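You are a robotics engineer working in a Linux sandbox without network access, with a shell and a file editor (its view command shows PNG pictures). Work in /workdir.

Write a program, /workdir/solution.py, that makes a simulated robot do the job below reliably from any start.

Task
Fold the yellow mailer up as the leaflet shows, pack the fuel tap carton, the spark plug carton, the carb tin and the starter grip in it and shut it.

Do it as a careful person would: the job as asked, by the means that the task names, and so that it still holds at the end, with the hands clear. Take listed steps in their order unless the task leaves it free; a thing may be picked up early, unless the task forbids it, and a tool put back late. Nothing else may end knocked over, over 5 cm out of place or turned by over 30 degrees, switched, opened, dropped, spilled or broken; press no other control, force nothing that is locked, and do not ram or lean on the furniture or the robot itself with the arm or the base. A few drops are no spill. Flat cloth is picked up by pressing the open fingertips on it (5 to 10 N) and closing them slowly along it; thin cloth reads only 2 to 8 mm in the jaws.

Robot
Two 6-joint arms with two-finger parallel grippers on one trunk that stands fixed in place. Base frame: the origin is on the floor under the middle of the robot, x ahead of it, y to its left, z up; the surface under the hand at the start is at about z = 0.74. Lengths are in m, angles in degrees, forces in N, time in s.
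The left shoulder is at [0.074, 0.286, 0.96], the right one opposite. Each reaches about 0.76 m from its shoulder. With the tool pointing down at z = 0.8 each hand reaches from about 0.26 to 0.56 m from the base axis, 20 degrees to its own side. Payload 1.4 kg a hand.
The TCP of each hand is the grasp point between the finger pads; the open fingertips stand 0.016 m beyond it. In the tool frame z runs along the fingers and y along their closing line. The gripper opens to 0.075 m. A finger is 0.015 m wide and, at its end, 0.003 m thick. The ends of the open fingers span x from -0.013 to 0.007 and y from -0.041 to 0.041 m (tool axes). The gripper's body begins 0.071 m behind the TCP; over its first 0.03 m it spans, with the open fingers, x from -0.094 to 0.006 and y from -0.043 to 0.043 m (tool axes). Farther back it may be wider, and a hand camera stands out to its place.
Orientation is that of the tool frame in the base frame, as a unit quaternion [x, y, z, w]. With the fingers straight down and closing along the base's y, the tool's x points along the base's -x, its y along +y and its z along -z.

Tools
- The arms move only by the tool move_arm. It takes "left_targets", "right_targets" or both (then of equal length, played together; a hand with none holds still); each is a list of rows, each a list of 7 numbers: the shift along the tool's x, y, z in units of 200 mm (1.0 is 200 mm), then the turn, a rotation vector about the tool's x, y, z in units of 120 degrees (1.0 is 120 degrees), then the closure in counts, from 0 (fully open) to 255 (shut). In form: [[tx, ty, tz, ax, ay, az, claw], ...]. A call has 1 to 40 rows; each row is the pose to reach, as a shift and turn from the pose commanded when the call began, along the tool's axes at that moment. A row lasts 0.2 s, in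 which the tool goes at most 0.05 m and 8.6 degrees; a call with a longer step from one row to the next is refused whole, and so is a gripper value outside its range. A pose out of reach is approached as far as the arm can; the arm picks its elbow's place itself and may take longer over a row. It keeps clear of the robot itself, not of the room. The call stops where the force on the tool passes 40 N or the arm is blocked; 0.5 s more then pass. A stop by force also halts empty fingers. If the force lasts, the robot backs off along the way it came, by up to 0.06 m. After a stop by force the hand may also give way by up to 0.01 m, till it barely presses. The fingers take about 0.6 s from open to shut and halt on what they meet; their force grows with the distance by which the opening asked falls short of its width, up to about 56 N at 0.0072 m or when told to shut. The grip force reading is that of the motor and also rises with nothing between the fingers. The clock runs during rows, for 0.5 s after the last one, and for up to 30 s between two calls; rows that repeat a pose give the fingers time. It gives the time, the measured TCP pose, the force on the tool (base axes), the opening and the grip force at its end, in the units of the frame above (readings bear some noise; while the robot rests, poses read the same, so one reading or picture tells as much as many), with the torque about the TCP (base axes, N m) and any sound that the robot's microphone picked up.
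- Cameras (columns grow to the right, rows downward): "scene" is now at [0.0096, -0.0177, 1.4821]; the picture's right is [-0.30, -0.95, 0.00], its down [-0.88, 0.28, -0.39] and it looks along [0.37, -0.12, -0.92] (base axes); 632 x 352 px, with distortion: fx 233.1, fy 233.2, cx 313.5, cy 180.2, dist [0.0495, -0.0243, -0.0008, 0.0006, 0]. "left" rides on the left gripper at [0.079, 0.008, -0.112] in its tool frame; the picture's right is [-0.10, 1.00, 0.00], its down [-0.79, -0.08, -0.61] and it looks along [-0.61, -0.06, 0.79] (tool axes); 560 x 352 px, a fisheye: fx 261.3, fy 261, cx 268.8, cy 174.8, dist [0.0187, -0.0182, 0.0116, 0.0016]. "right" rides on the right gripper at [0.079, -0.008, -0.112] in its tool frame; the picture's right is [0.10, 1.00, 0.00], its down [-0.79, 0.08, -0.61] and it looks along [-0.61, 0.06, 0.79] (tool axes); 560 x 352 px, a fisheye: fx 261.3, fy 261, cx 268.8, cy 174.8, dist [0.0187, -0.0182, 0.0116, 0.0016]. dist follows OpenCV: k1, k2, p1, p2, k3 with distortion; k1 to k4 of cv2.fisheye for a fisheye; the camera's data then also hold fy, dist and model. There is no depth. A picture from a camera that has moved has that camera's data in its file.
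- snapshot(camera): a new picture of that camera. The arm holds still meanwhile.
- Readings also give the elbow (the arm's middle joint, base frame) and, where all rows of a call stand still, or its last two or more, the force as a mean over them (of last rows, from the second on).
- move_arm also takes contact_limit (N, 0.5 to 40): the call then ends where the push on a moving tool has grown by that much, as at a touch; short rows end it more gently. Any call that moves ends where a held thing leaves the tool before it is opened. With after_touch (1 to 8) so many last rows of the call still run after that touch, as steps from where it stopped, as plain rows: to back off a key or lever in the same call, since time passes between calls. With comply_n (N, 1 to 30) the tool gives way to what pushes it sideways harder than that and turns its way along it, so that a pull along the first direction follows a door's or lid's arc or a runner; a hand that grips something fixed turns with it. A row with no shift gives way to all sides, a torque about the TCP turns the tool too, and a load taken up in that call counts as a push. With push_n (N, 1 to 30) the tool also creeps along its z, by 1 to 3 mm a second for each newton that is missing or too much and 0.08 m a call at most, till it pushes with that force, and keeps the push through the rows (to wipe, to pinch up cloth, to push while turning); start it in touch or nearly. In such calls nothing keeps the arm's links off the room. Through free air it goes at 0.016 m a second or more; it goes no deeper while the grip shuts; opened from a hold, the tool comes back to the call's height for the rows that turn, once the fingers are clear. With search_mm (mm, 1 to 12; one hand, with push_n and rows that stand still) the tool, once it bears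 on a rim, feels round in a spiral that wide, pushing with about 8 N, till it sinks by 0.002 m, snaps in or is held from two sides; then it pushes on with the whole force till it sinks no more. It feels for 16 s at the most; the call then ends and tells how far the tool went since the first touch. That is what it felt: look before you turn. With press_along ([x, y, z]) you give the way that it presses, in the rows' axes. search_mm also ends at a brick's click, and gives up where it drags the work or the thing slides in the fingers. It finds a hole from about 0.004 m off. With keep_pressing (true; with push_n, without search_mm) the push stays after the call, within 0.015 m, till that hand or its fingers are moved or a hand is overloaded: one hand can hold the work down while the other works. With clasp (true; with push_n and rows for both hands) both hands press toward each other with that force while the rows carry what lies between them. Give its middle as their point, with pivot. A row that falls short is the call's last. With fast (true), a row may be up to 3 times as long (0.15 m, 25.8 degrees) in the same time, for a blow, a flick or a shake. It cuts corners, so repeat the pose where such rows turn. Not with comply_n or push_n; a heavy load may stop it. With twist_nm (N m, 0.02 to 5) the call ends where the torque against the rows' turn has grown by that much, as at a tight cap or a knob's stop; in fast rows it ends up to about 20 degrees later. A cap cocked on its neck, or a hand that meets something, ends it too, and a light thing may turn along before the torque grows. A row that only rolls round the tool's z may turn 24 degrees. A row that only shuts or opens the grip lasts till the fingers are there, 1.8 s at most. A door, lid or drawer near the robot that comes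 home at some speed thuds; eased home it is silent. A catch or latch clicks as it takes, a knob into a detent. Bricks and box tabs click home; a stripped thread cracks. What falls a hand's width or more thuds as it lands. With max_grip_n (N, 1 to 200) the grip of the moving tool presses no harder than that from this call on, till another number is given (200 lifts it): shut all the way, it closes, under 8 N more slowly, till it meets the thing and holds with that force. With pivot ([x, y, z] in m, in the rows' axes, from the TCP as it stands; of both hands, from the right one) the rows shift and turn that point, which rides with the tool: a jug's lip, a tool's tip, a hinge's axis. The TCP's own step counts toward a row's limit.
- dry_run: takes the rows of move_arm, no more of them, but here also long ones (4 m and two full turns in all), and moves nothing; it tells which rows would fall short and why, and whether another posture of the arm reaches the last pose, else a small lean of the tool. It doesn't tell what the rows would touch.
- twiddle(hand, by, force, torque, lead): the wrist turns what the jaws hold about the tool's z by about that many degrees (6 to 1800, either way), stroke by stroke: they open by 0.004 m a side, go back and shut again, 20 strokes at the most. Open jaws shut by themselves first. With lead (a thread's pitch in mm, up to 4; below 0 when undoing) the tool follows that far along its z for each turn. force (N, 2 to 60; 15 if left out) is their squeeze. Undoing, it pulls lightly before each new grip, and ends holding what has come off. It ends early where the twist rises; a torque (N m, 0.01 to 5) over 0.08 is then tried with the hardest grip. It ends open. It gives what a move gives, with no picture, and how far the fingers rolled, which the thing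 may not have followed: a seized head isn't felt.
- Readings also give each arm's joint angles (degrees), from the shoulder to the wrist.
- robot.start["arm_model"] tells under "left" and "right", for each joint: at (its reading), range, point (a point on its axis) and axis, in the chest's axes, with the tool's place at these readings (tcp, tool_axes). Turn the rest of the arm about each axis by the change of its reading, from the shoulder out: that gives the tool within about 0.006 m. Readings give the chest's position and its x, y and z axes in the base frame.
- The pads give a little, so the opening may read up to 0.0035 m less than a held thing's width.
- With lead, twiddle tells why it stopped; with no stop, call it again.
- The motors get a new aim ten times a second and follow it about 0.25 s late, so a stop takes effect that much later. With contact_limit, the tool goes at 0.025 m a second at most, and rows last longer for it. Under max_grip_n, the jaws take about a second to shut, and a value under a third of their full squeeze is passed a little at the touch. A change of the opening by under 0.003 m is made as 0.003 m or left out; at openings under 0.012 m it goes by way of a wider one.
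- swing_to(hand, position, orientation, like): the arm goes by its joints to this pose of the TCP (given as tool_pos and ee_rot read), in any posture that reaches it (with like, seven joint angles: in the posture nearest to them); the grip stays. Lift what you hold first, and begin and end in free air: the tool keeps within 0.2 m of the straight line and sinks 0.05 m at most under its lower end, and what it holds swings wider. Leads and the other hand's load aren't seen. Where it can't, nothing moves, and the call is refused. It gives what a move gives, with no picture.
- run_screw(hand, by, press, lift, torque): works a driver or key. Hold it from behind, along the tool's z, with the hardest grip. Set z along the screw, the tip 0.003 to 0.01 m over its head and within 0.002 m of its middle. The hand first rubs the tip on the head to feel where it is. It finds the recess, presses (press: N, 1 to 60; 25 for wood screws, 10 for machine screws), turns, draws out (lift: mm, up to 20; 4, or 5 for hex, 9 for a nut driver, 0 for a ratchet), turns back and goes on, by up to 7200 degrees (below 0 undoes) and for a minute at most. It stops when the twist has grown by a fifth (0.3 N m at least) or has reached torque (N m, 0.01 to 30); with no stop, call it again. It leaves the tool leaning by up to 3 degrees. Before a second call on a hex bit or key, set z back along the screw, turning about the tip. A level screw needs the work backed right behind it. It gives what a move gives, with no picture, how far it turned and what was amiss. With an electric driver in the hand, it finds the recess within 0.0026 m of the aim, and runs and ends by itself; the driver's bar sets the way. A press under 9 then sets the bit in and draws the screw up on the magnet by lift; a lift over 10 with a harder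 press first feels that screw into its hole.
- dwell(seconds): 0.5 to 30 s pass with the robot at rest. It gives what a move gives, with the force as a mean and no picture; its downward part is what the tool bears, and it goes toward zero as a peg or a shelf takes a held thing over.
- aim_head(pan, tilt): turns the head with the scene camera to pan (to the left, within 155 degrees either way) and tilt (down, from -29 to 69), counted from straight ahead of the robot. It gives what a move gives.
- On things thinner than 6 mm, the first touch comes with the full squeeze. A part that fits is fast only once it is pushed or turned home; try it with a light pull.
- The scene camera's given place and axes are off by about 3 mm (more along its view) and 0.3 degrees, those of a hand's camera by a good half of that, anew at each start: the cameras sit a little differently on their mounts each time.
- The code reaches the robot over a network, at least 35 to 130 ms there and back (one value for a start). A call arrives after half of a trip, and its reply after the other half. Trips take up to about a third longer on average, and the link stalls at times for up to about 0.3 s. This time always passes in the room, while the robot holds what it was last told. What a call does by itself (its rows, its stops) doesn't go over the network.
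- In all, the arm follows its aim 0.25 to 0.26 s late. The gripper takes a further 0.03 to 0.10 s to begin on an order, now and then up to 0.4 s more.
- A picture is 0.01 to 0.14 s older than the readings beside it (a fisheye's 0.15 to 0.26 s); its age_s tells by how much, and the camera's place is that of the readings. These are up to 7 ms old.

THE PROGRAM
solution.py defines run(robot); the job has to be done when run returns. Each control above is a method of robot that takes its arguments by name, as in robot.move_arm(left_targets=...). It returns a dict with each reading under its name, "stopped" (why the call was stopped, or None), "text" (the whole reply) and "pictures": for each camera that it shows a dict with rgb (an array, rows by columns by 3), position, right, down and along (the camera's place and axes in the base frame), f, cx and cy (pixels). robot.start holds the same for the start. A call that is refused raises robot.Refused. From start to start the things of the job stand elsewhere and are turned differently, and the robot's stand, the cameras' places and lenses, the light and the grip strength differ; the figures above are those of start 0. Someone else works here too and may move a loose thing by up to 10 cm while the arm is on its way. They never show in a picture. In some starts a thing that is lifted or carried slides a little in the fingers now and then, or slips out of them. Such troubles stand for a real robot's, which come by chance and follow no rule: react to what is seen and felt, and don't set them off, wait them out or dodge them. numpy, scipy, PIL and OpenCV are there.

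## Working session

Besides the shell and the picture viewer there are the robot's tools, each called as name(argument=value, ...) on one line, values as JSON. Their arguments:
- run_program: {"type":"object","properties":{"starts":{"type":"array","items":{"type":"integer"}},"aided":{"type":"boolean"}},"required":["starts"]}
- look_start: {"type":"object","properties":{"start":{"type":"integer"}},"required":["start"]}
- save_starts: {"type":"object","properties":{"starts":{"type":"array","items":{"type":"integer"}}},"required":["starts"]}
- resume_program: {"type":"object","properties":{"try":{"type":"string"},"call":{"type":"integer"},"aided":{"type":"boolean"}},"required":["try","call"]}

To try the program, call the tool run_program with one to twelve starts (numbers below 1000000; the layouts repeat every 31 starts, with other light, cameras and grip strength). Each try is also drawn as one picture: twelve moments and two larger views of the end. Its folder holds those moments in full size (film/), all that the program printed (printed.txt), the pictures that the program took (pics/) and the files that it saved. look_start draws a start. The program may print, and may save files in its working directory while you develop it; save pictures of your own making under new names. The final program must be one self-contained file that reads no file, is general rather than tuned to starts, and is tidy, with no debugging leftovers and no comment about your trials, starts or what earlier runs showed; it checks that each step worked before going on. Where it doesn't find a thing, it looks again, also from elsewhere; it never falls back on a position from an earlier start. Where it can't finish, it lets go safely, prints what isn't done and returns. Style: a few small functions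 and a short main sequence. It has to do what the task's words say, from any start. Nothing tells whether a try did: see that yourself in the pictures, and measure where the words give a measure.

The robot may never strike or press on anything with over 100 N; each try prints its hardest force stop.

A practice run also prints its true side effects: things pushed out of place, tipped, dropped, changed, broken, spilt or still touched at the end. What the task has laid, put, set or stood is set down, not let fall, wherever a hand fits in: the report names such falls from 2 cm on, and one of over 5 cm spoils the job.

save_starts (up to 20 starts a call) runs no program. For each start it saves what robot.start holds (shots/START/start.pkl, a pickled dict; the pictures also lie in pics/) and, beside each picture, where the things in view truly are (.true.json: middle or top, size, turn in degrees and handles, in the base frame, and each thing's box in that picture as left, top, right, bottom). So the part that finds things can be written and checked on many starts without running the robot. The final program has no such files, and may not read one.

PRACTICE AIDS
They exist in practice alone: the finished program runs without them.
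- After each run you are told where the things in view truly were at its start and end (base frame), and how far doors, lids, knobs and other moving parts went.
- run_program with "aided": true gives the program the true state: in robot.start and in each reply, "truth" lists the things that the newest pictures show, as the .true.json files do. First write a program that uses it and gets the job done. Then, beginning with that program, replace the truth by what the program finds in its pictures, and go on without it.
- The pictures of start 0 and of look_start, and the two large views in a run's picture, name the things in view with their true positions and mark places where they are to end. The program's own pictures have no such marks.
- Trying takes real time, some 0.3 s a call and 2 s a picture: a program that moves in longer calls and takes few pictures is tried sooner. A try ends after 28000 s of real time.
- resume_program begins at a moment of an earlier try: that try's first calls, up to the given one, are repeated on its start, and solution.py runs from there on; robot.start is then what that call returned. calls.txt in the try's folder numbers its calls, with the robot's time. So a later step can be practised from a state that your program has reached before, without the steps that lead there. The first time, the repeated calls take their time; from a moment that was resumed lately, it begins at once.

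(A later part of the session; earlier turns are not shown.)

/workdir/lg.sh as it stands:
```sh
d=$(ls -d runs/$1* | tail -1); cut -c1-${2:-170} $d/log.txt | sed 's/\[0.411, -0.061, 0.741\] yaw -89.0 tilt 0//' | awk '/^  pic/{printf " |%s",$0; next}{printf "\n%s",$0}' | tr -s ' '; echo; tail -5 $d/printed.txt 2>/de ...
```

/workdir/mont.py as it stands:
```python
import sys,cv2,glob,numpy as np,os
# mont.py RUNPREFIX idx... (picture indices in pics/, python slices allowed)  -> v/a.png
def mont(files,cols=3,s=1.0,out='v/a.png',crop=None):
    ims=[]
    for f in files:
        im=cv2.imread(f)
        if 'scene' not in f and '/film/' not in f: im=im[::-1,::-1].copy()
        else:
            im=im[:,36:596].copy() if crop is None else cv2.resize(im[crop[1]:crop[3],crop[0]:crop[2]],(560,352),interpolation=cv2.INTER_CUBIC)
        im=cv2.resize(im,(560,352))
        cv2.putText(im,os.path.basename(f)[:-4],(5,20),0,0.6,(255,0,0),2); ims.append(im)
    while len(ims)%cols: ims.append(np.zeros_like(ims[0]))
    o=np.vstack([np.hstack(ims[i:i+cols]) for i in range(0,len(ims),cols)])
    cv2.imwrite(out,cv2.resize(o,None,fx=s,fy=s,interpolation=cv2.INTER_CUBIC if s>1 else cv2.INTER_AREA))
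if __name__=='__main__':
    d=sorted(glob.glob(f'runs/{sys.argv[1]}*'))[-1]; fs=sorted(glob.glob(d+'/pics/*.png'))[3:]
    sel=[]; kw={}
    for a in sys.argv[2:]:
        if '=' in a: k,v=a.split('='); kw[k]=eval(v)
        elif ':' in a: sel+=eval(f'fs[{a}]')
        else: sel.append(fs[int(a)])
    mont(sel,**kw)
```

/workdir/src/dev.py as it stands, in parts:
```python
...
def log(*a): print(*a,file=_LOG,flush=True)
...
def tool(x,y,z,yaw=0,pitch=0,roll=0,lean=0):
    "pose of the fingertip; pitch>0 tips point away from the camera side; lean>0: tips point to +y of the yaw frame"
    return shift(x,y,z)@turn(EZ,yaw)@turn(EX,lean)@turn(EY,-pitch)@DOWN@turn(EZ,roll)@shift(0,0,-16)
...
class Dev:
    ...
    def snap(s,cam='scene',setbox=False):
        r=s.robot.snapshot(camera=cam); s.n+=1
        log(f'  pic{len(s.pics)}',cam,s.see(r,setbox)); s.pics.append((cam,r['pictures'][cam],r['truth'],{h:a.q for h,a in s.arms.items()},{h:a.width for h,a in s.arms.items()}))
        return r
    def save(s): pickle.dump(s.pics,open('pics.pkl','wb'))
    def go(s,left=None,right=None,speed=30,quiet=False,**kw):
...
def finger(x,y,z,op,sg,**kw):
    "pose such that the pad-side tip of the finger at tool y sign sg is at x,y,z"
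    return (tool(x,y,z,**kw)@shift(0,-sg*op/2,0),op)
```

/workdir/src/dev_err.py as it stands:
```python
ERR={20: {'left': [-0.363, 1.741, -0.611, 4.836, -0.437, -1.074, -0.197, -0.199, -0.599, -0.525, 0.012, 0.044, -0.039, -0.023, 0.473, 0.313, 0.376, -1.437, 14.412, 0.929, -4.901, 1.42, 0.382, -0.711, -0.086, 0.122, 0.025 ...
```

run_program(starts=[20], aided=true)

```text
start 20: the program ran to its end; ended at 27 s after 21 calls; force stops 0; side effects: kit mailer is still touched; picture: runs/014_start20/film.png
truly, at the start (base frame, m): yellow mailer middle [0.411, -0.061, 0.741], turned -89.0 degrees; fuel tap carton middle [0.423, -0.414, 0.751], turned -45.0 degrees; yellow mailer inside top [0.415, -0.061, 0.743], turned -89.0 degrees; spark plug carton middle [0.306, 0.289, 0.751], turned 96.0 degrees; carb tin middle [0.548, -0.286, 0.749], turned -132.0 degrees; starter grip middle [0.581, 0.199, 0.749], turned 118.0 degrees; yellow mailer left front ear middle [0.312, 0.072, 0.741], turned to -0.0 degrees (shut 90.0, open 0.0); yellow mailer front wall middle [0.313, -0.063, 0.741], turned to 0.0 degrees (shut 90.0, open 0.0); yellow mailer left outer wall middle [0.409, 0.079, 0.741], turned to 0.0 degrees (shut 90.0, open 0.0); yellow mailer left wall top middle [0.408, 0.114, 0.741], turned to 0.0 degrees (shut 90.0, open 0.0); yellow mailer left inner wall middle [0.408, 0.148, 0.741], turned to 0.0 degrees (shut 90.0, open 0.0); yellow mailer right front ear middle [0.316, -0.198, 0.741], turned to -0.0 degrees (shut 90.0, open 0.0); yellow mailer right outer wall middle [0.413, -0.201, 0.741], turned to 0.0 degrees (shut 90.0, open 0.0); yellow mailer right wall top middle [0.414, -0.236, 0.741], turned to 0.0 degrees (shut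 90.0, open 0.0); yellow mailer left back ear middle [0.506, 0.075, 0.741], turned to 0.0 degrees (shut 90.0, open 0.0); yellow mailer right inner wall middle [0.414, -0.27, 0.741], turned to 0.0 degrees (shut 90.0, open 0.0)
truly, at the end (base frame, m): yellow mailer middle [0.411, -0.061, 0.741], turned -89.0 degrees; fuel tap carton middle [0.423, -0.414, 0.751], turned -45.0 degrees; yellow mailer inside top [0.415, -0.061, 0.743], turned -89.0 degrees; spark plug carton middle [0.306, 0.289, 0.751], turned 96.0 degrees; carb tin middle [0.548, -0.286, 0.749], turned -132.0 degrees; starter grip middle [0.581, 0.199, 0.749], turned 118.0 degrees; yellow mailer left outer wall middle [0.409, 0.079, 0.741], turned to 0.0 degrees (shut 90.0, open 0.0); yellow mailer left wall top middle [0.408, 0.114, 0.742], turned to -0.0 degrees (shut 90.0, open 0.0); yellow mailer right wall top middle [0.414, -0.236, 0.741], turned to 0.0 degrees (shut 90.0, open 0.0); yellow mailer right outer wall middle [0.413, -0.201, 0.741], turned to -0.0 degrees (shut 90.0, open 0.0); yellow mailer left front ear middle [0.312, 0.072, 0.742], turned to 0.0 degrees (shut 90.0, open 0.0); yellow mailer right inner wall middle [0.414, -0.27, 0.742], turned to -0.0 degrees (shut 90.0, open 0.0); yellow mailer left back ear middle [0.506, 0.075, 0.741], turned to 0.0 degrees (shut 90.0, open 0.0); yellow mailer left inner wall middle [0.408, 0.148, 0.742], turned to -0.0 degrees (shut 90.0, open 0.0); yellow mailer front wall middle [0.313, -0.063, 0.742], turned to 0.0 degrees (shut 90.0, open 0.0); yellow mailer right back ear middle [0.51, -0.194, 0.742], turned to -0.0 degrees (shut 90.0, open 0.0)
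truly, parts that move: yellow mailer left front ear turns from 90 (shut) to 0 (open) degrees: -0 at the start, -0 to -0 on the way, 0 at the end; yellow mailer front wall turns from 90 (shut) to 0 (open) degrees: 0 at the start, 0 to 0 on the way, 0 at the end; yellow mailer left outer wall turns from 90 (shut) to 0 (open) degrees: 0 at the start, 0 to 0 on the way, 0 at the end; yellow mailer left wall top turns from 90 (shut) to 0 (open) degrees: 0 at the start, 0 to 0 on the way, -0 at the end; yellow mailer left inner wall turns from 90 (shut) to 0 (open) degrees: 0 at the start, 0 to 0 on the way, -0 at the end; yellow mailer right front ear turns from 90 (shut) to 0 (open) degrees: -0 at the start, -0 to -0 on the way, -0 at the end; yellow mailer right outer wall turns from 90 (shut) to 0 (open) degrees: 0 at the start, 0 to 0 on the way, -0 at the end; yellow mailer right wall top turns from 90 (shut) to 0 (open) degrees: 0 at the start, 0 to 0 on the way, 0 at the end
```

```bash
cd /workdir; sh lg.sh 014; python3 mont.py 014 7 10 13 15 17 18 cols=3
```

```text
1 go r [ 0. -250. 120.] err [-0. 0.1 1.1] F [-2.7 0.1 0.1] w 75.0
2 go l [ 0. 85. 60.] err [ 1.5 -1.9 2.6] F [-0.9 -0.1 1.6] w 0.0
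3 go l [ 0. 85. 12.] err [ 2.4 -0.4 1.9] F [ 1.1 -1.7 -0.4] w 0.0
4 go l [ 0. 85. 2.] err [-3.6 -0.4 0. ] F [-0.3 -0.9 14.4] w 0.0
5 go r [ 0. -225.9 38.7] err [ 0.1 -0.9 0.7] F [-1.2 1.4 1.4] w 75.0
6 go r [ 0. -225.9 30.7] err [ 1.5 -2.2 -1.1] F [-0.7 -0.4 2.1] w 74.9 | pic0 right 
8 go r [ 0. -215.9 30.7] err [ 2.1 -6.9 -1.1] F [-3.1 -1. 2.2] w 75.0 | pic1 right 
10 go r [ 0. -207.9 30.7] err [ 2.9 -3.3 -0.6] F [ 2.8 -4.7 1.4] w 75.0 | pic2 right 
12 go r [ 0. -203.9 30.7] err [ 3.3 -6.2 -0.4] F [ 1.2 -5.8 2.4] w 75.0 | pic3 right 
14 go r [ 0. -203.9 33.7] err [ 2.4 -6.3 -3.2] F [-0.8 -4.4 -0.2] w 75.0 | pic4 right 
16 go r [ 0. -201.9 40.7] err [-3.1 6.5 -0.4] F [-1.5 0.6 1.3] w 75.0 | pic5 right 
18 go r [ 0. -197.9 52.7] err [-2.3 4.9 0.2] F [0. 0. 0.5] w 75.0 | pic6 right 
20 go r [ 0. -145.3 89.3] err [-0.5 -1. -2.4] F [-0.2 -0.4 0.5] w 75.0 | pic7 right Traceback (most recent call last):
  File "/workdir/mont.py", line 21, in <module>
    else: sel.append(fs[int(a)])
                     ~~^^^^^^^^
IndexError: list index out of range
```

```bash
cd /workdir; ls; cat mk.sh lg.sh; cat src/a_geom.py; cat src/b_arm.py
```

```text
cal.pkl
cal1.py
cal2.py
cal3.py
cal4.py
cam.py
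fitarm.py
kin.py
lg.sh
lib0.py
log.txt
m.py
mk.sh
mont.py
pics
runs
shots
solution.py
src
start0
t1.py
up.py
v
cat src/a_geom.py src/b_arm.py src/dev_err.py src/dev.py m.py > solution.py
d=$(ls -d runs/$1* | tail -1); cut -c1-${2:-170} $d/log.txt | sed 's/\[0.411, -0.061, 0.741\] yaw -89.0 tilt 0//' | awk '/^  pic/{printf " |%s",$0; next}{printf "\n%s",$0}' | tr -s ' '; echo; tail -5 $d/printed.txt 2>/dev/null
import cv2
import numpy as np
from scipy import ndimage
from scipy.spatial.transform import Rotation

# Lengths are in mm and angles in degrees; a pose is a 4x4 matrix.
EX, EY, EZ = np.eye(3)
SIDE = {'left': 1, 'right': -1}


def unit(v):
    v = np.asarray(v, float)
    return v / (np.linalg.norm(v, axis=-1, keepdims=True) + 1e-12)


def frame(rot=np.eye(3), at=(0, 0, 0)):
    pose = np.eye(4)
    pose[:3, :3], pose[:3, 3] = rot, at
    return pose


def shift(x=0, y=0, z=0):
    return frame(at=(x, y, z))


def turn(axis, angle, about=(0, 0, 0)):
    rot = cv2.Rodrigues(np.asarray(axis, float) * np.radians(angle))[0]
    return frame(rot, about - rot @ np.asarray(about, float))


def inv(pose):
    return frame(pose[:3, :3].T, -pose[:3, :3].T @ pose[:3, 3])


def apply(pose, points):
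    return np.asarray(points, float) @ pose[:3, :3].T + pose[:3, 3]


def rotvec(rot):
    return Rotation.from_matrix(rot).as_rotvec(degrees=True)


def gap(a, b):
    """Shift and turn (a rotation vector) that take pose a to pose b."""
    return np.r_[b[:3, 3] - a[:3, 3], rotvec(b[:3, :3] @ a[:3, :3].T)]


def nudge(pose, step):
    return frame(turn(step[3:], 1)[:3, :3] @ pose[:3, :3], pose[:3, 3] + step[:3])


def twist(axis, about, at):
    """What one degree about an axis does to a pose at a point."""
    return np.r_[np.radians(np.cross(axis, at - about)), axis]


class Arm:
    """One arm's kinematics, and a model of how its true pose differs from its readings."""
    JOINTS = [0, 1, 3, 4, 5, 6]
    MIDDLE = np.array([30, 40, 90, 40, 90, 0])
    # Expected size of: joint offsets, joint gains, sag per N m, base tilt, base shift, camera shift, camera turn.
    SPREAD = np.r_[0.7, 1.5, 1.5, 4, 1.5, 1.5, [0.5] * 6, 0.1, 0.15, 0.6, 0.6, 0.5, 1, 12, 4, 4, [1.5] * 3, [0.25] * 3]

    def __init__(self, start, name):
        model, chest = start['arm_model'][name], np.array(start['chest position'])
        self.name, self.side = name, SIDE[name]
        self.at, self.range, self.axes = (np.array(model[k])[self.JOINTS] for k in ('at', 'range', 'axis'))
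        self.axes = unit(self.axes)
        self.points = 1000 * (np.array(model['point'])[self.JOINTS] + chest)
        self.home = frame(Rotation.from_matrix(np.transpose(model['tool_axes'])).as_matrix(), 1000 * (model['tcp'] + chest))
        self.error = np.zeros(len(self.SPREAD))
        self.read(start)
        self.command, self.aim, self.opening = self.reading, self.q, 75
        self.mount = inv(self.reading) @ camera_pose(start['pictures'][name])

    def read(self, reply):
        name = self.name
        self.reading = frame(Rotation.from_quat(reply[name + '_ee_rot']).as_matrix(), 1000 * np.array(reply[name + '_tool_pos']))
        self.q = self.solve(self.reading, np.array(reply[name + '_joint angles'])[self.JOINTS], self.nominal)[0]
        self.width, self.force = 1000 * reply[name + '_grip_width'], np.array(reply[name + '_force'])

    def nominal(self, q):
        """The tool's pose at these joint angles, with each joint's place and axis."""
        pose, points, axes = np.eye(4), [], []
        for point, axis, angle in zip(self.points, self.axes, q - self.at):
            points.append(apply(pose, point))
            axes.append(pose[:3, :3] @ axis)
            pose = pose @ turn(axis, angle, point)
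        return pose @ self.home, np.array(points), np.array(axes)

    def joint_terms(self, q):
        """How each offset, gain and sag coefficient enters the joint angles."""
        tool, points, axes = self.nominal(q)
        masses = np.array([1.4, 1.0, 0.8, 0.7])
        centres = np.array([points[1:3].mean(0), points[2:4].mean(0), points[3::2].mean(0), apply(tool, [0, 0, -110])])
        torque = [np.cross(masses[i:] @ (centres[i:] - points[i + 1]), -0.0098 * EZ) @ axes[i + 1] for i in range(4)]
        return np.c_[np.eye(6), np.diag((q - self.MIDDLE) / 57), np.eye(6)[:, 1:5] * torque]

    def actual(self, q):
        """Like nominal, for where the arm truly is at these readings."""
        error = self.error
        tool, points, axes = self.nominal(q + self.joint_terms(q) @ error[:16])
        base = shift(*error[18:21]) @ turn([*error[16:18], 0], 1, self.points[0])
        return base @ tool, apply(base, points), axes @ base[:3, :3].T

    def camera(self, q):
        """The hand camera's true pose, and its change with each term of the error."""
        tool, points, axes = self.actual(q)
        pose = tool @ self.mount @ nudge(np.eye(4), self.error[21:])
        at, rot = pose[:3, 3], pose[:3, :3]
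        joints = np.array([twist(a, p, at) for a, p in zip(axes, points)]).T
        return pose, np.c_[joints @ self.joint_terms(q), twist(EX, points[0], at), twist(EY, points[0], at),
                           np.eye(6)[:, :3], np.kron(np.eye(2), rot)]

    def solve(self, pose, q, forward):
        """Joint angles near q that give this pose, and by how much they miss it."""
        weight = np.array([1, 1, 1, 3, 3, 3])
        for _ in range(40):
            tool, points, axes = forward(q)
            miss = gap(tool, pose) * weight
            if np.linalg.norm(miss) < 0.03:
                break
            jac = np.c_[np.radians(np.cross(axes, tool[:3, 3] - points)), axes].T * weight[:, None]
            step = jac.T @ np.linalg.solve(jac @ jac.T + 0.01 * np.eye(6), miss)
            q = np.clip(q + step * min(1, 25 / np.abs(step).max()), *self.range.T)
        return q, np.linalg.norm(miss)

    @property
    def pose(self):
        return self.actual(self.q)[0]


def camera_pose(picture):
    axes = np.transpose([picture[k] for k in ('right', 'down', 'along')])
    return frame(Rotation.from_matrix(axes).as_matrix(), 1000 * np.asarray(picture['position']))
```

```bash
cd /workdir; cat src/dev_err.py; cat src/dev.py; cat m.py; cat mont.py; sh lg.sh 014
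```

```text
ERR={20: {'left': [-0.363, 1.741, -0.611, 4.836, -0.437, -1.074, -0.197, -0.199, -0.599, -0.525, 0.012, 0.044, -0.039, -0.023, 0.473, 0.313, 0.376, -1.437, 14.412, 0.929, -4.901, 1.42, 0.382, -0.711, -0.086, 0.122, 0.025], 'right': [-0.007, 1.186, -0.145, 2.015, -0.529, 0.012, -0.455, -0.216, -0.285, -0.372, -0.144, -0.128, -0.013, 0.018, 0.169, 0.14, -0.117, -0.658, 7.625, -3.625, 0.203, -0.15, 0.158, -2.165, 0.121, 0.183, 0.157]}, 23: {'left': [-0.454, -0.418, 0.024, -4.423, -1.428, -1.36, -0.53, 0.115, -0.149, -0.242, 0.026, -0.035, 0.006, 0.047, 0.184, 0.109, 0.139, -0.415, -20.188, 2.0, -1.096, 0.161, 0.886, -1.298, -0.012, -0.16, -0.089], 'right': [-0.001, -0.471, 0.784, 0.02, -0.179, -1.172, 0.344, 0.294, -0.211, -0.277, -0.706, 0.029, 0.027, 0.161, 0.356, 0.112, 0.108, -1.197, 4.444, 3.448, -0.814, 0.23, -1.44, 0.582, -0.181, 0.131, 0.045]}}
import json,pickle
_LOG=open('log.txt','w')
def log(*a): print(*a,file=_LOG,flush=True)
np.set_printoptions(precision=1,suppress=True,linewidth=200)
SH={'front wall':'F','back wall':'B','left front ear':'LFe','right front ear':'RFe','left back ear':'LBe','right back ear':'RBe','left outer wall':'Lo','right outer wall':'Ro','left wall top':'Lt','right wall top':'Rt','left inner wall':'Li','right inner wall':'Ri','lid':'lid','left lid wing':'Lw','right lid wing':'Rw','tuck flap':'tuck'}
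DOWN=turn(EY,180)
def tool(x,y,z,yaw=0,pitch=0,roll=0,lean=0):
    "pose of the fingertip; pitch>0 tips point away from the camera side; lean>0: tips point to +y of the yaw frame"
    return shift(x,y,z)@turn(EZ,yaw)@turn(EX,lean)@turn(EY,-pitch)@DOWN@turn(EZ,roll)@shift(0,0,-16)
def tip(T): return apply(T,[0,0,16])
class Dev:
    def __init__(s,robot,err=None,state=None):
        s.robot=robot; s.pics=[]
        if state: s.arms,s.box=state
        else:
            s.arms={h:Arm(robot.start,h) for h in SIDE}
            for h in SIDE: s.arms[h].error=np.array(err[h])
            s.see(robot.start,True)
        s.n=0
    def see(s,r,setbox=False):
        o=[]; T={t['name'][14:]:t for t in r['truth'] if t['name'].startswith('yellow mailer')}
        if '' in T:
            t=T['']; o.append(f"{t['centre']} yaw {t['yaw']} tilt {t['tilt']}")
            if setbox: s.box=shift(1000*t['centre'][0],1000*t['centre'][1],740)@turn(EZ,t['yaw']+90)
        return ' '.join(o+[f"{SH[n]}={T[n]['now']:.0f}" for n in SH if n in T and abs(T[n]['now'])>0.6])
    def snap(s,cam='scene',setbox=False):
        r=s.robot.snapshot(camera=cam); s.n+=1
        log(f'  pic{len(s.pics)}',cam,s.see(r,setbox)); s.pics.append((cam,r['pictures'][cam],r['truth'],{h:a.q for h,a in s.arms.items()},{h:a.width for h,a in s.arms.items()}))
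        return r
    def save(s): pickle.dump(s.pics,open('pics.pkl','wb'))
    def go(s,left=None,right=None,speed=30,quiet=False,**kw):
        "each: list of (pose in box frame, opening) way points, same count"
        way={h:(w if isinstance(w,list) else [w]) for h,w in (('left',left),('right',right)) if w is not None}
        rows={h:[] for h in way}; last={h:(s.arms[h].command,s.arms[h].opening) for h in way}; qs={h:s.arms[h].aim for h in way}
        for i in range(len(next(iter(way.values())))):
            nxt={}
            for h in way:
                a=s.arms[h]; w=way[h][i]; T,op,*F=w if isinstance(w,tuple) else (w,last[h][1])
                qs[h],miss=a.solve(s.box@T,qs[h],a.actual)
                if miss>1: s.save(); raise RuntimeError(f"IK MISS {h} {miss} {qs[h]} {tip(T)}")
                q=qs[h]
                if F:
                    tl,P,A=a.actual(q); q=q+np.degrees(np.cross(A,tip(tl)-P)@(s.box[:3,:3]@F[0])/1000/[80,80,80,10,10,10])
                nxt[h]=(a.nominal(q)[0],op)
            g={h:gap(last[h][0],nxt[h][0]) for h in way}
            n=int(max(max(np.linalg.norm(v[:3])/speed,np.linalg.norm(v[3:])/7) for v in g.values()))+1
            for h in way:
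                for k in range(1,n+1): rows[h].append((nudge(last[h][0],g[h]*k/n),last[h][1]+(nxt[h][1]-last[h][1])*k/n))
            last=nxt
        N=len(next(iter(rows.values())))
        for j in range(0,N,40):
            args={}
            for h in way:
                a=s.arms[h]; args[h+'_targets']=[]
                for T,op in rows[h][j:j+40]:
                    d=inv(a.command)@T; args[h+'_targets'].append([*map(float,d[:3,3]/200),*map(float,rotvec(d[:3,:3])/120),float(np.clip(255*(1-op/75),0,255))])
                a.command,a.opening=T,op
            r=s.robot.move_arm(**args,**kw); s.n+=1
            for a in s.arms.values(): a.read(r)
            if r['stopped'] or 'out of reach' in r['text']:
                log('STOP',r['stopped'],[l[-110:] for l in r['text'].split('\n') if 'reach' in l])
                for h in way: s.arms[h].command=s.arms[h].reading; qs[h]=s.arms[h].q
                break
        for h in way:
            a=s.arms[h]; a.aim=qs[h]; w=way[h][-1]; T=w[0] if isinstance(w,tuple) else w
            if not quiet: log(f'{s.n} go',h[0],tip(T),'err',tip(inv(s.box)@a.pose)-tip(T),'F',a.force@s.box[:3,:3],'w',round(a.width,1),*[l for l in r['text'].split('\n') if 'sound' in l or 'hear' in l])
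        return r
def finger(x,y,z,op,sg,**kw):
    "pose such that the pad-side tip of the finger at tool y sign sg is at x,y,z"
    return (tool(x,y,z,**kw)@shift(0,-sg*op/2,0),op)
def run(robot):
    d=Dev(robot,ERR[20])
    L=lambda z:tool(0,85,z,yaw=-70,pitch=35)
    d.go(right=(tool(0,-250,120),75))
    d.go(left=(L(60),0)); d.go(left=L(12)); d.go(left=[L(2),(L(2),0,[0,0,-14])],speed=5)
    R=lambda y,z,lean=50:finger(0,y,z,75,-1,lean=lean)
    d.go(right=[R(-250,40),R(-250,10)])
    for y,z,f in ((-250,2,(0,0,-2)),(-240,2,(0,1,-2)),(-232,2,(0,2,-2)),(-228,2,(0,3,-1)),(-228,5,(0,3,0)),(-226,12,(0,3,0)),(-222,24,(0,2,0))):
        d.go(right=(*R(y,z),f),speed=3); d.snap('right')
    def A(th,rho,phi):
        t=np.radians(th); return R(-108.2-rho*np.cos(t)-1.5*np.sin(t),1.5+rho*np.sin(t)-1.5*np.cos(t),90-phi)
    d.go(right=[A(20,115,40),A(30,105,40),A(45,85,40)],speed=8); r=d.snap('right')
    if 'Ro' not in d.see(r): return
    arc=lambda a,b:[A(t,72,np.clip(t-8,40,75)) for t in np.linspace(a,b,int(abs(a-b)/10)+1)]
    last=45
    for top in (60,90,120,140):
        d.go(right=arc(last,top),speed=10); d.snap('right')
        if top==90: robot.dwell(seconds=10); d.snap('right')
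        last=top-45
        d.go(right=arc(top,max(last,40))+([A(last,100,40)] if last<40 else []),speed=10); d.snap('right')
        last=max(last,45)
    d.go(right=A(70,150,75)); d.snap('right'); d.snap()
    robot.dwell(seconds=30); d.snap('right'); robot.dwell(seconds=30); d.snap('right')
    d.save()
import sys,cv2,glob,numpy as np,os
# mont.py RUNPREFIX idx... (picture indices in pics/, python slices allowed)  -> v/a.png
def mont(files,cols=3,s=1.0,out='v/a.png',crop=None):
    ims=[]
    for f in files:
        im=cv2.imread(f)
        if 'scene' not in f and '/film/' not in f: im=im[::-1,::-1].copy()
        else:
            im=im[:,36:596].copy() if crop is None else cv2.resize(im[crop[1]:crop[3],crop[0]:crop[2]],(560,352),interpolation=cv2.INTER_CUBIC)
        im=cv2.resize(im,(560,352))
        cv2.putText(im,os.path.basename(f)[:-4],(5,20),0,0.6,(255,0,0),2); ims.append(im)
    while len(ims)%cols: ims.append(np.zeros_like(ims[0]))
    o=np.vstack([np.hstack(ims[i:i+cols]) for i in range(0,len(ims),cols)])
    cv2.imwrite(out,cv2.resize(o,None,fx=s,fy=s,interpolation=cv2.INTER_CUBIC if s>1 else cv2.INTER_AREA))
if __name__=='__main__':
    d=sorted(glob.glob(f'runs/{sys.argv[1]}*'))[-1]; fs=sorted(glob.glob(d+'/pics/*.png'))[3:]
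    sel=[]; kw={}
    for a in sys.argv[2:]:
        if '=' in a: k,v=a.split('='); kw[k]=eval(v)
        elif ':' in a: sel+=eval(f'fs[{a}]')
        else: sel.append(fs[int(a)])
    mont(sel,**kw)

1 go r [ 0. -250. 120.] err [-0. 0.1 1.1] F [-2.7 0.1 0.1] w 75.0
2 go l [ 0. 85. 60.] err [ 1.5 -1.9 2.6] F [-0.9 -0.1 1.6] w 0.0
3 go l [ 0. 85. 12.] err [ 2.4 -0.4 1.9] F [ 1.1 -1.7 -0.4] w 0.0
4 go l [ 0. 85. 2.] err [-3.6 -0.4 0. ] F [-0.3 -0.9 14.4] w 0.0
5 go r [ 0. -225.9 38.7] err [ 0.1 -0.9 0.7] F [-1.2 1.4 1.4] w 75.0
6 go r [ 0. -225.9 30.7] err [ 1.5 -2.2 -1.1] F [-0.7 -0.4 2.1] w 74.9 | pic0 right 
8 go r [ 0. -215.9 30.7] err [ 2.1 -6.9 -1.1] F [-3.1 -1. 2.2] w 75.0 | pic1 right 
10 go r [ 0. -207.9 30.7] err [ 2.9 -3.3 -0.6] F [ 2.8 -4.7 1.4] w 75.0 | pic2 right 
12 go r [ 0. -203.9 30.7] err [ 3.3 -6.2 -0.4] F [ 1.2 -5.8 2.4] w 75.0 | pic3 right 
14 go r [ 0. -203.9 33.7] err [ 2.4 -6.3 -3.2] F [-0.8 -4.4 -0.2] w 75.0 | pic4 right 
16 go r [ 0. -201.9 40.7] err [-3.1 6.5 -0.4] F [-1.5 0.6 1.3] w 75.0 | pic5 right 
18 go r [ 0. -197.9 52.7] err [-2.3 4.9 0.2] F [0. 0. 0.5] w 75.0 | pic6 right 
20 go r [ 0. -145.3 89.3] err [-0.5 -1. -2.4] F [-0.2 -0.4 0.5] w 75.0 | pic7 right 
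```

```bash
cd /workdir; python3 mont.py 014 0:8 cols=3; ls runs/014*; ls runs/014*/film; ls runs
```

```text
calls.txt
film
film.png
log.txt
pics
printed.txt
solution.py
00_0s.png
01_0s.png
02_5s.png
03_5s.png
04_11s.png
05_11s.png
06_17s.png
07_17s.png
08_23s.png
09_23s.png
10_27s.png
11_27s.png
003_start21
004_start21
005_start20
006_start20
006_start23
007_start20
008_start20
009_start20
010_start20
011_start20
012_start20
013_start20
014_start20
```

View /workdir/v/a.png

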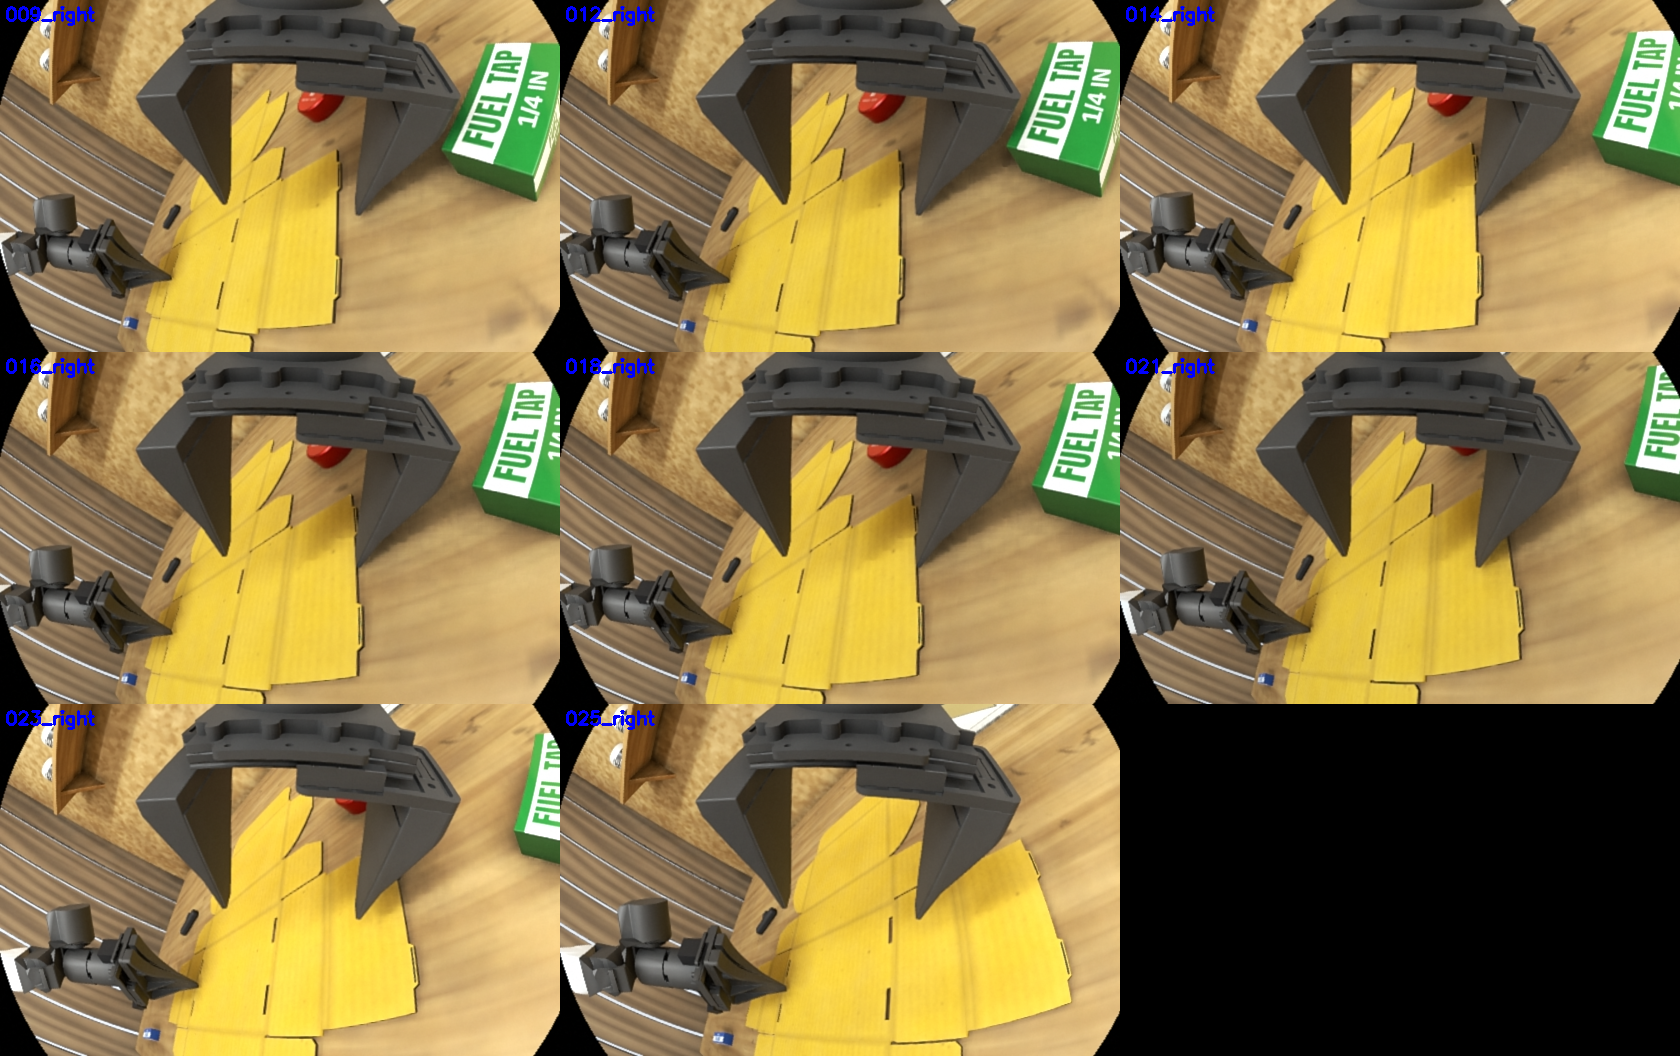

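View /workdir/start0/pics/000_scene.png

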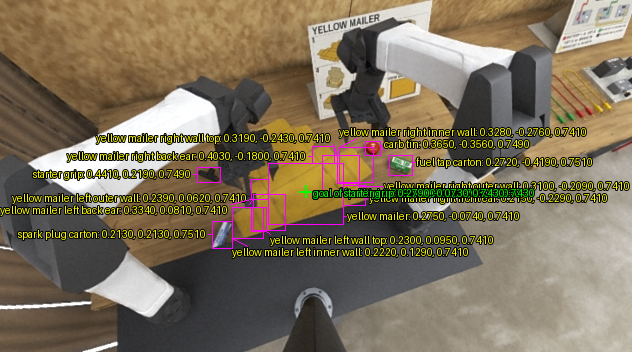

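```bash
cd /workdir; cat > m.py <<'E'
def run(robot):
    d=Dev(robot,ERR[20])
    L=lambda z:tool(0,85,z,yaw=-70,pitch=35)
    d.go(right=(tool(0,-250,120),75),quiet=True)
    d.go(left=(L(60),0),quiet=True); d.go(left=L(12),quiet=True); d.go(left=[L(2),(L(2),0,[0,0,-14])],speed=5)
    for lean,push,op in ((0,5,50),(10,5,50),(20,5,50),(30,5,50),(40,5,50),(15,3,50),(15,8,50),(0,5,0),(15,5,0)):
        log('== lean',lean,'push',push,'op',op)
        R=lambda y,z:finger(0,y,z,op,-1,lean=lean)
        z0=3*np.sin(np.radians(lean))
        d.go(right=[R(-252,40),R(-252,10)],quiet=True)
        d.go(right=[(*R(-248,z0),(0,0,-2)),(*R(-238,z0),(0,2,-2)),(*R(-238,z0),(0,push,-1))],speed=3)
        d.go(right=[(*R(-237,12),(0,push,0))],speed=2); d.snap('right')
        d.go(right=[(*R(-233,25),(0,1.5,0))],speed=3); d.snap('right')
        d.go(right=[R(-255,30)],speed=10,quiet=True)
    d.snap('right',True)
    d.save()
E
sh mk.sh
```

```text
(no output)
```

run_program(starts=[20], aided=true)

```text
start 20: the program ran to its end; ended at 110 s after 68 calls; force stops 0; side effects: kit mailer is still touched; picture: runs/015_start20/film.png
truly, at the start (base frame, m): yellow mailer middle [0.411, -0.061, 0.741], turned -89.0 degrees; fuel tap carton middle [0.423, -0.414, 0.751], turned -45.0 degrees; yellow mailer inside top [0.415, -0.061, 0.743], turned -89.0 degrees; spark plug carton middle [0.306, 0.289, 0.751], turned 96.0 degrees; carb tin middle [0.548, -0.286, 0.749], turned -132.0 degrees; starter grip middle [0.581, 0.199, 0.749], turned 118.0 degrees; yellow mailer left front ear middle [0.312, 0.072, 0.741], turned to -0.0 degrees (shut 90.0, open 0.0); yellow mailer front wall middle [0.313, -0.063, 0.741], turned to 0.0 degrees (shut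 90.0, open 0.0); yellow mailer left outer wall middle [0.409, 0.079, 0.741], turned to 0.0 degrees (shut 90.0, open 0.0); yellow mailer left wall top middle [0.408, 0.114, 0.741], turned to 0.0 degrees (shut 90.0, open 0.0); yellow mailer left inner wall middle [0.408, 0.148, 0.741], turned to 0.0 degrees (shut 90.0, open 0.0); yellow mailer right front ear middle [0.316, -0.198, 0.741], turned to -0.0 degrees (shut 90.0, open 0.0); yellow mailer right outer wall middle [0.413, -0.201, 0.741], turned to 0.0 degrees (shut 90.0, open 0.0); yellow mailer right wall top middle [0.414, -0.236, 0.741], turned to 0.0 degrees (shut 90.0, open 0.0); yellow mailer left back ear middle [0.506, 0.075, 0.741], turned to 0.0 degrees (shut 90.0, open 0.0); yellow mailer right inner wall middle [0.414, -0.27, 0.741], turned to 0.0 degrees (shut 90.0, open 0.0)
truly, at the end (base frame, m): yellow mailer middle [0.411, -0.061, 0.741], turned -89.0 degrees; fuel tap carton middle [0.423, -0.414, 0.751], turned -45.0 degrees; yellow mailer inside top [0.415, -0.061, 0.743], turned -89.0 degrees; spark plug carton middle [0.306, 0.289, 0.751], turned 96.0 degrees; carb tin middle [0.548, -0.286, 0.749], turned -132.0 degrees; starter grip middle [0.581, 0.199, 0.749], turned 118.0 degrees; yellow mailer left outer wall middle [0.409, 0.079, 0.742], turned to 0.0 degrees (shut 90.0, open 0.0); yellow mailer right inner wall middle [0.414, -0.27, 0.742], turned to 0.7 degrees (shut 90.0, open 0.0); yellow mailer left wall top middle [0.408, 0.114, 0.742], turned to -0.0 degrees (shut 90.0, open 0.0); yellow mailer right wall top middle [0.414, -0.236, 0.742], turned to 0.6 degrees (shut 90.0, open 0.0); yellow mailer left front ear middle [0.312, 0.073, 0.742], turned to 0.0 degrees (shut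 90.0, open 0.0); yellow mailer left back ear middle [0.506, 0.076, 0.741], turned to 0.0 degrees (shut 90.0, open 0.0); yellow mailer left inner wall middle [0.408, 0.148, 0.742], turned to -0.0 degrees (shut 90.0, open 0.0); yellow mailer right outer wall middle [0.413, -0.201, 0.741], turned to -0.0 degrees (shut 90.0, open 0.0); yellow mailer front wall middle [0.313, -0.062, 0.742], turned to 0.0 degrees (shut 90.0, open 0.0); yellow mailer back wall middle [0.509, -0.059, 0.741], turned to 0.0 degrees (shut 90.0, open 0.0)
truly, parts that move: yellow mailer left front ear turns from 90 (shut) to 0 (open) degrees: -0 at the start, -0 to -0 on the way, 0 at the end; yellow mailer front wall turns from 90 (shut) to 0 (open) degrees: 0 at the start, 0 to 0 on the way, 0 at the end; yellow mailer left outer wall turns from 90 (shut) to 0 (open) degrees: 0 at the start, 0 to 0 on the way, 0 at the end; yellow mailer left wall top turns from 90 (shut) to 0 (open) degrees: 0 at the start, 0 to 0 on the way, -0 at the end; yellow mailer left inner wall turns from 90 (shut) to 0 (open) degrees: 0 at the start, 0 to 0 on the way, -0 at the end; yellow mailer right front ear turns from 90 (shut) to 0 (open) degrees: -0 at the start, -0 to -0 on the way, -0 at the end; yellow mailer right outer wall turns from 90 (shut) to 0 (open) degrees: 0 at the start, 0 to 6.8 on the way, -0 at the end; yellow mailer right wall top turns from 90 (shut) to 0 (open) degrees: 0 at the start, -0.1 to 3.8 on the way, 0.6 at the end
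```

```bash
cd /workdir; sh lg.sh 015
```

```text
4 go l [ 0. 85. 2.] err [-3. -1.1 0. ] F [-0.3 -0.8 14.9] w 0.0
== lean 0 push 5 op 50
6 go r [ 0. -213. 0.] err [ 0.7 10.6 3.1] F [-0.1 -1.4 1.8] w 50.2
7 go r [ 0. -212. 12.] err [-0.7 21.5 -1.8] F [-0.9 -0.2 -0.8] w 50.0 | pic0 right 
9 go r [ 0. -208. 25.] err [-1.2 7.7 -2.4] F [-0.8 0.5 -1.5] w 50.0 | pic1 right 
== lean 10 push 5 op 50
13 go r [ 0. -213.4 4.9] err [ 0.3 2.5 -0.4] F [ 0.6 -4.1 -0.4] w 50.3
14 go r [ 0. -212.4 16.3] err [ 0.3 2. -2.6] F [-0.1 -3.4 -1. ] w 50.3 | pic2 right Ro=3 Rt=1 Ri=1
16 go r [ 0. -208.4 29.3] err [-0. 4.8 -2.2] F [ 3.4 -0.8 -1.4] w 50.0 | pic3 right Rt=1 Ri=1
== lean 20 push 5 op 50
20 go r [ 0. -214.5 9.6] err [-0.1 3.2 0.4] F [ 2.3 -3.3 -1. ] w 50.3
21 go r [ 0. -213.5 20.6] err [-0.3 2.4 -2.1] F [ 1. -4.3 -1.1] w 50.3 | pic4 right Ro=3 Rt=2 Ri=1
23 go r [ 0. -209.5 33.6] err [-0.1 -1.2 -3.8] F [-0.3 -1.9 -1. ] w 50.2 | pic5 right Ro=7 Rt=4 Ri=3
== lean 30 push 5 op 50
27 go r [ 0. -216.3 14. ] err [1.3 2.8 0.2] F [ 0.4 -3. 0.5] w 50.3
28 go r [ 0. -215.3 24.5] err [ 1.3 2.2 -1.3] F [ 2.3 -4. -1.9] w 50.3 | pic6 right Ro=3 Rt=2 Ri=1
30 go r [ 0. -211.3 37.5] err [-0. -1.4 -3.5] F [ 0.8 -2.2 -1.2] w 50.2 | pic7 right Ro=6 Rt=3 Ri=3
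== lean 40 push 5 op 50
34 go r [ 0. -218.8 18. ] err [1.2 2.7 0.1] F [-0.4 -3. 0.6] w 50.2
35 go r [ 0. -217.8 28.1] err [ 1.3 2.2 -2.4] F [ 0.5 -4.7 -0.9] w 50.3 | pic8 right Ro=3 Rt=1 Ri=1
37 go r [ 0. -213.8 41.1] err [-3.2 3.2 -2. ] F [-0.3 0.6 -0.3] w 50.0 | pic9 right Rt=1 Ri=1
== lean 15 push 3 op 50
41 go r [ 0. -213.9 7.2] err [ 0.5 2.4 -0.2] F [ 1.1 -3.7 0.9] w 50.2
42 go r [ 0. -212.9 18.5] err [-0.1 1.5 -3.2] F [-0. -1.4 -1.6] w 50.2 | pic10 right Ro=3 Rt=1 Ri=1
44 go r [ 0. -208.9 31.5] err [ 0.1 -0.9 -3.5] F [ 0.6 -2.3 -0.8] w 50.2 | pic11 right Ro=7 Rt=4 Ri=3
== lean 15 push 8 op 50
48 go r [ 0. -213.9 7.2] err [-0.5 4.5 -0.2] F [-0.9 -7. 0.7] w 50.5
49 go r [ 0. -212.9 18.5] err [-0.8 3.6 -2.1] F [ 0.8 -6.5 -1. ] w 50.5 | pic12 right Ro=3 Rt=2 Ri=2
51 go r [ 0. -208.9 31.5] err [-0.2 -1.1 -2.6] F [ 1.7 -0.8 -0.6] w 50.2 | pic13 right Ro=7 Rt=4 Ri=3
== lean 0 push 5 op 0
55 go r [ 0. -238. 0.] err [ 0.6 0.4 -0.5] F [-1.5 -4.9 0.2] w 0.0
56 go r [ 0. -237. 12.] err [ 0.5 0.4 -1.6] F [ 0.5 -5. 0.3] w 0.0 | pic14 right Ro=3 Rt=3 Ri=3
58 go r [ 0. -233. 25.] err [-0.6 0.4 -2.5] F [ 0.4 -0.1 -0.8] w 0.0 | pic15 right Ri=1
== lean 15 push 5 op 0
62 go r [ 0. -238. 0.8] err [-0.2 1.5 -0.4] F [-0.7 -4.7 -0.7] w 0.0
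63 go r [ 0. -237. 12.] err [-0.4 0.8 -2.9] F [ 0.3 -3.8 -0.8] w 0.0 | pic16 right Ro=3 Rt=2 Ri=1
65 go r [ 0. -233. 25.] err [ 0.2 -2.8 -3.1] F [ 2.6 -1.6 -0.7] w 0.0 | pic17 right Ro=6 Rt=4 Ri=3 | pic18 right Ri=1
```

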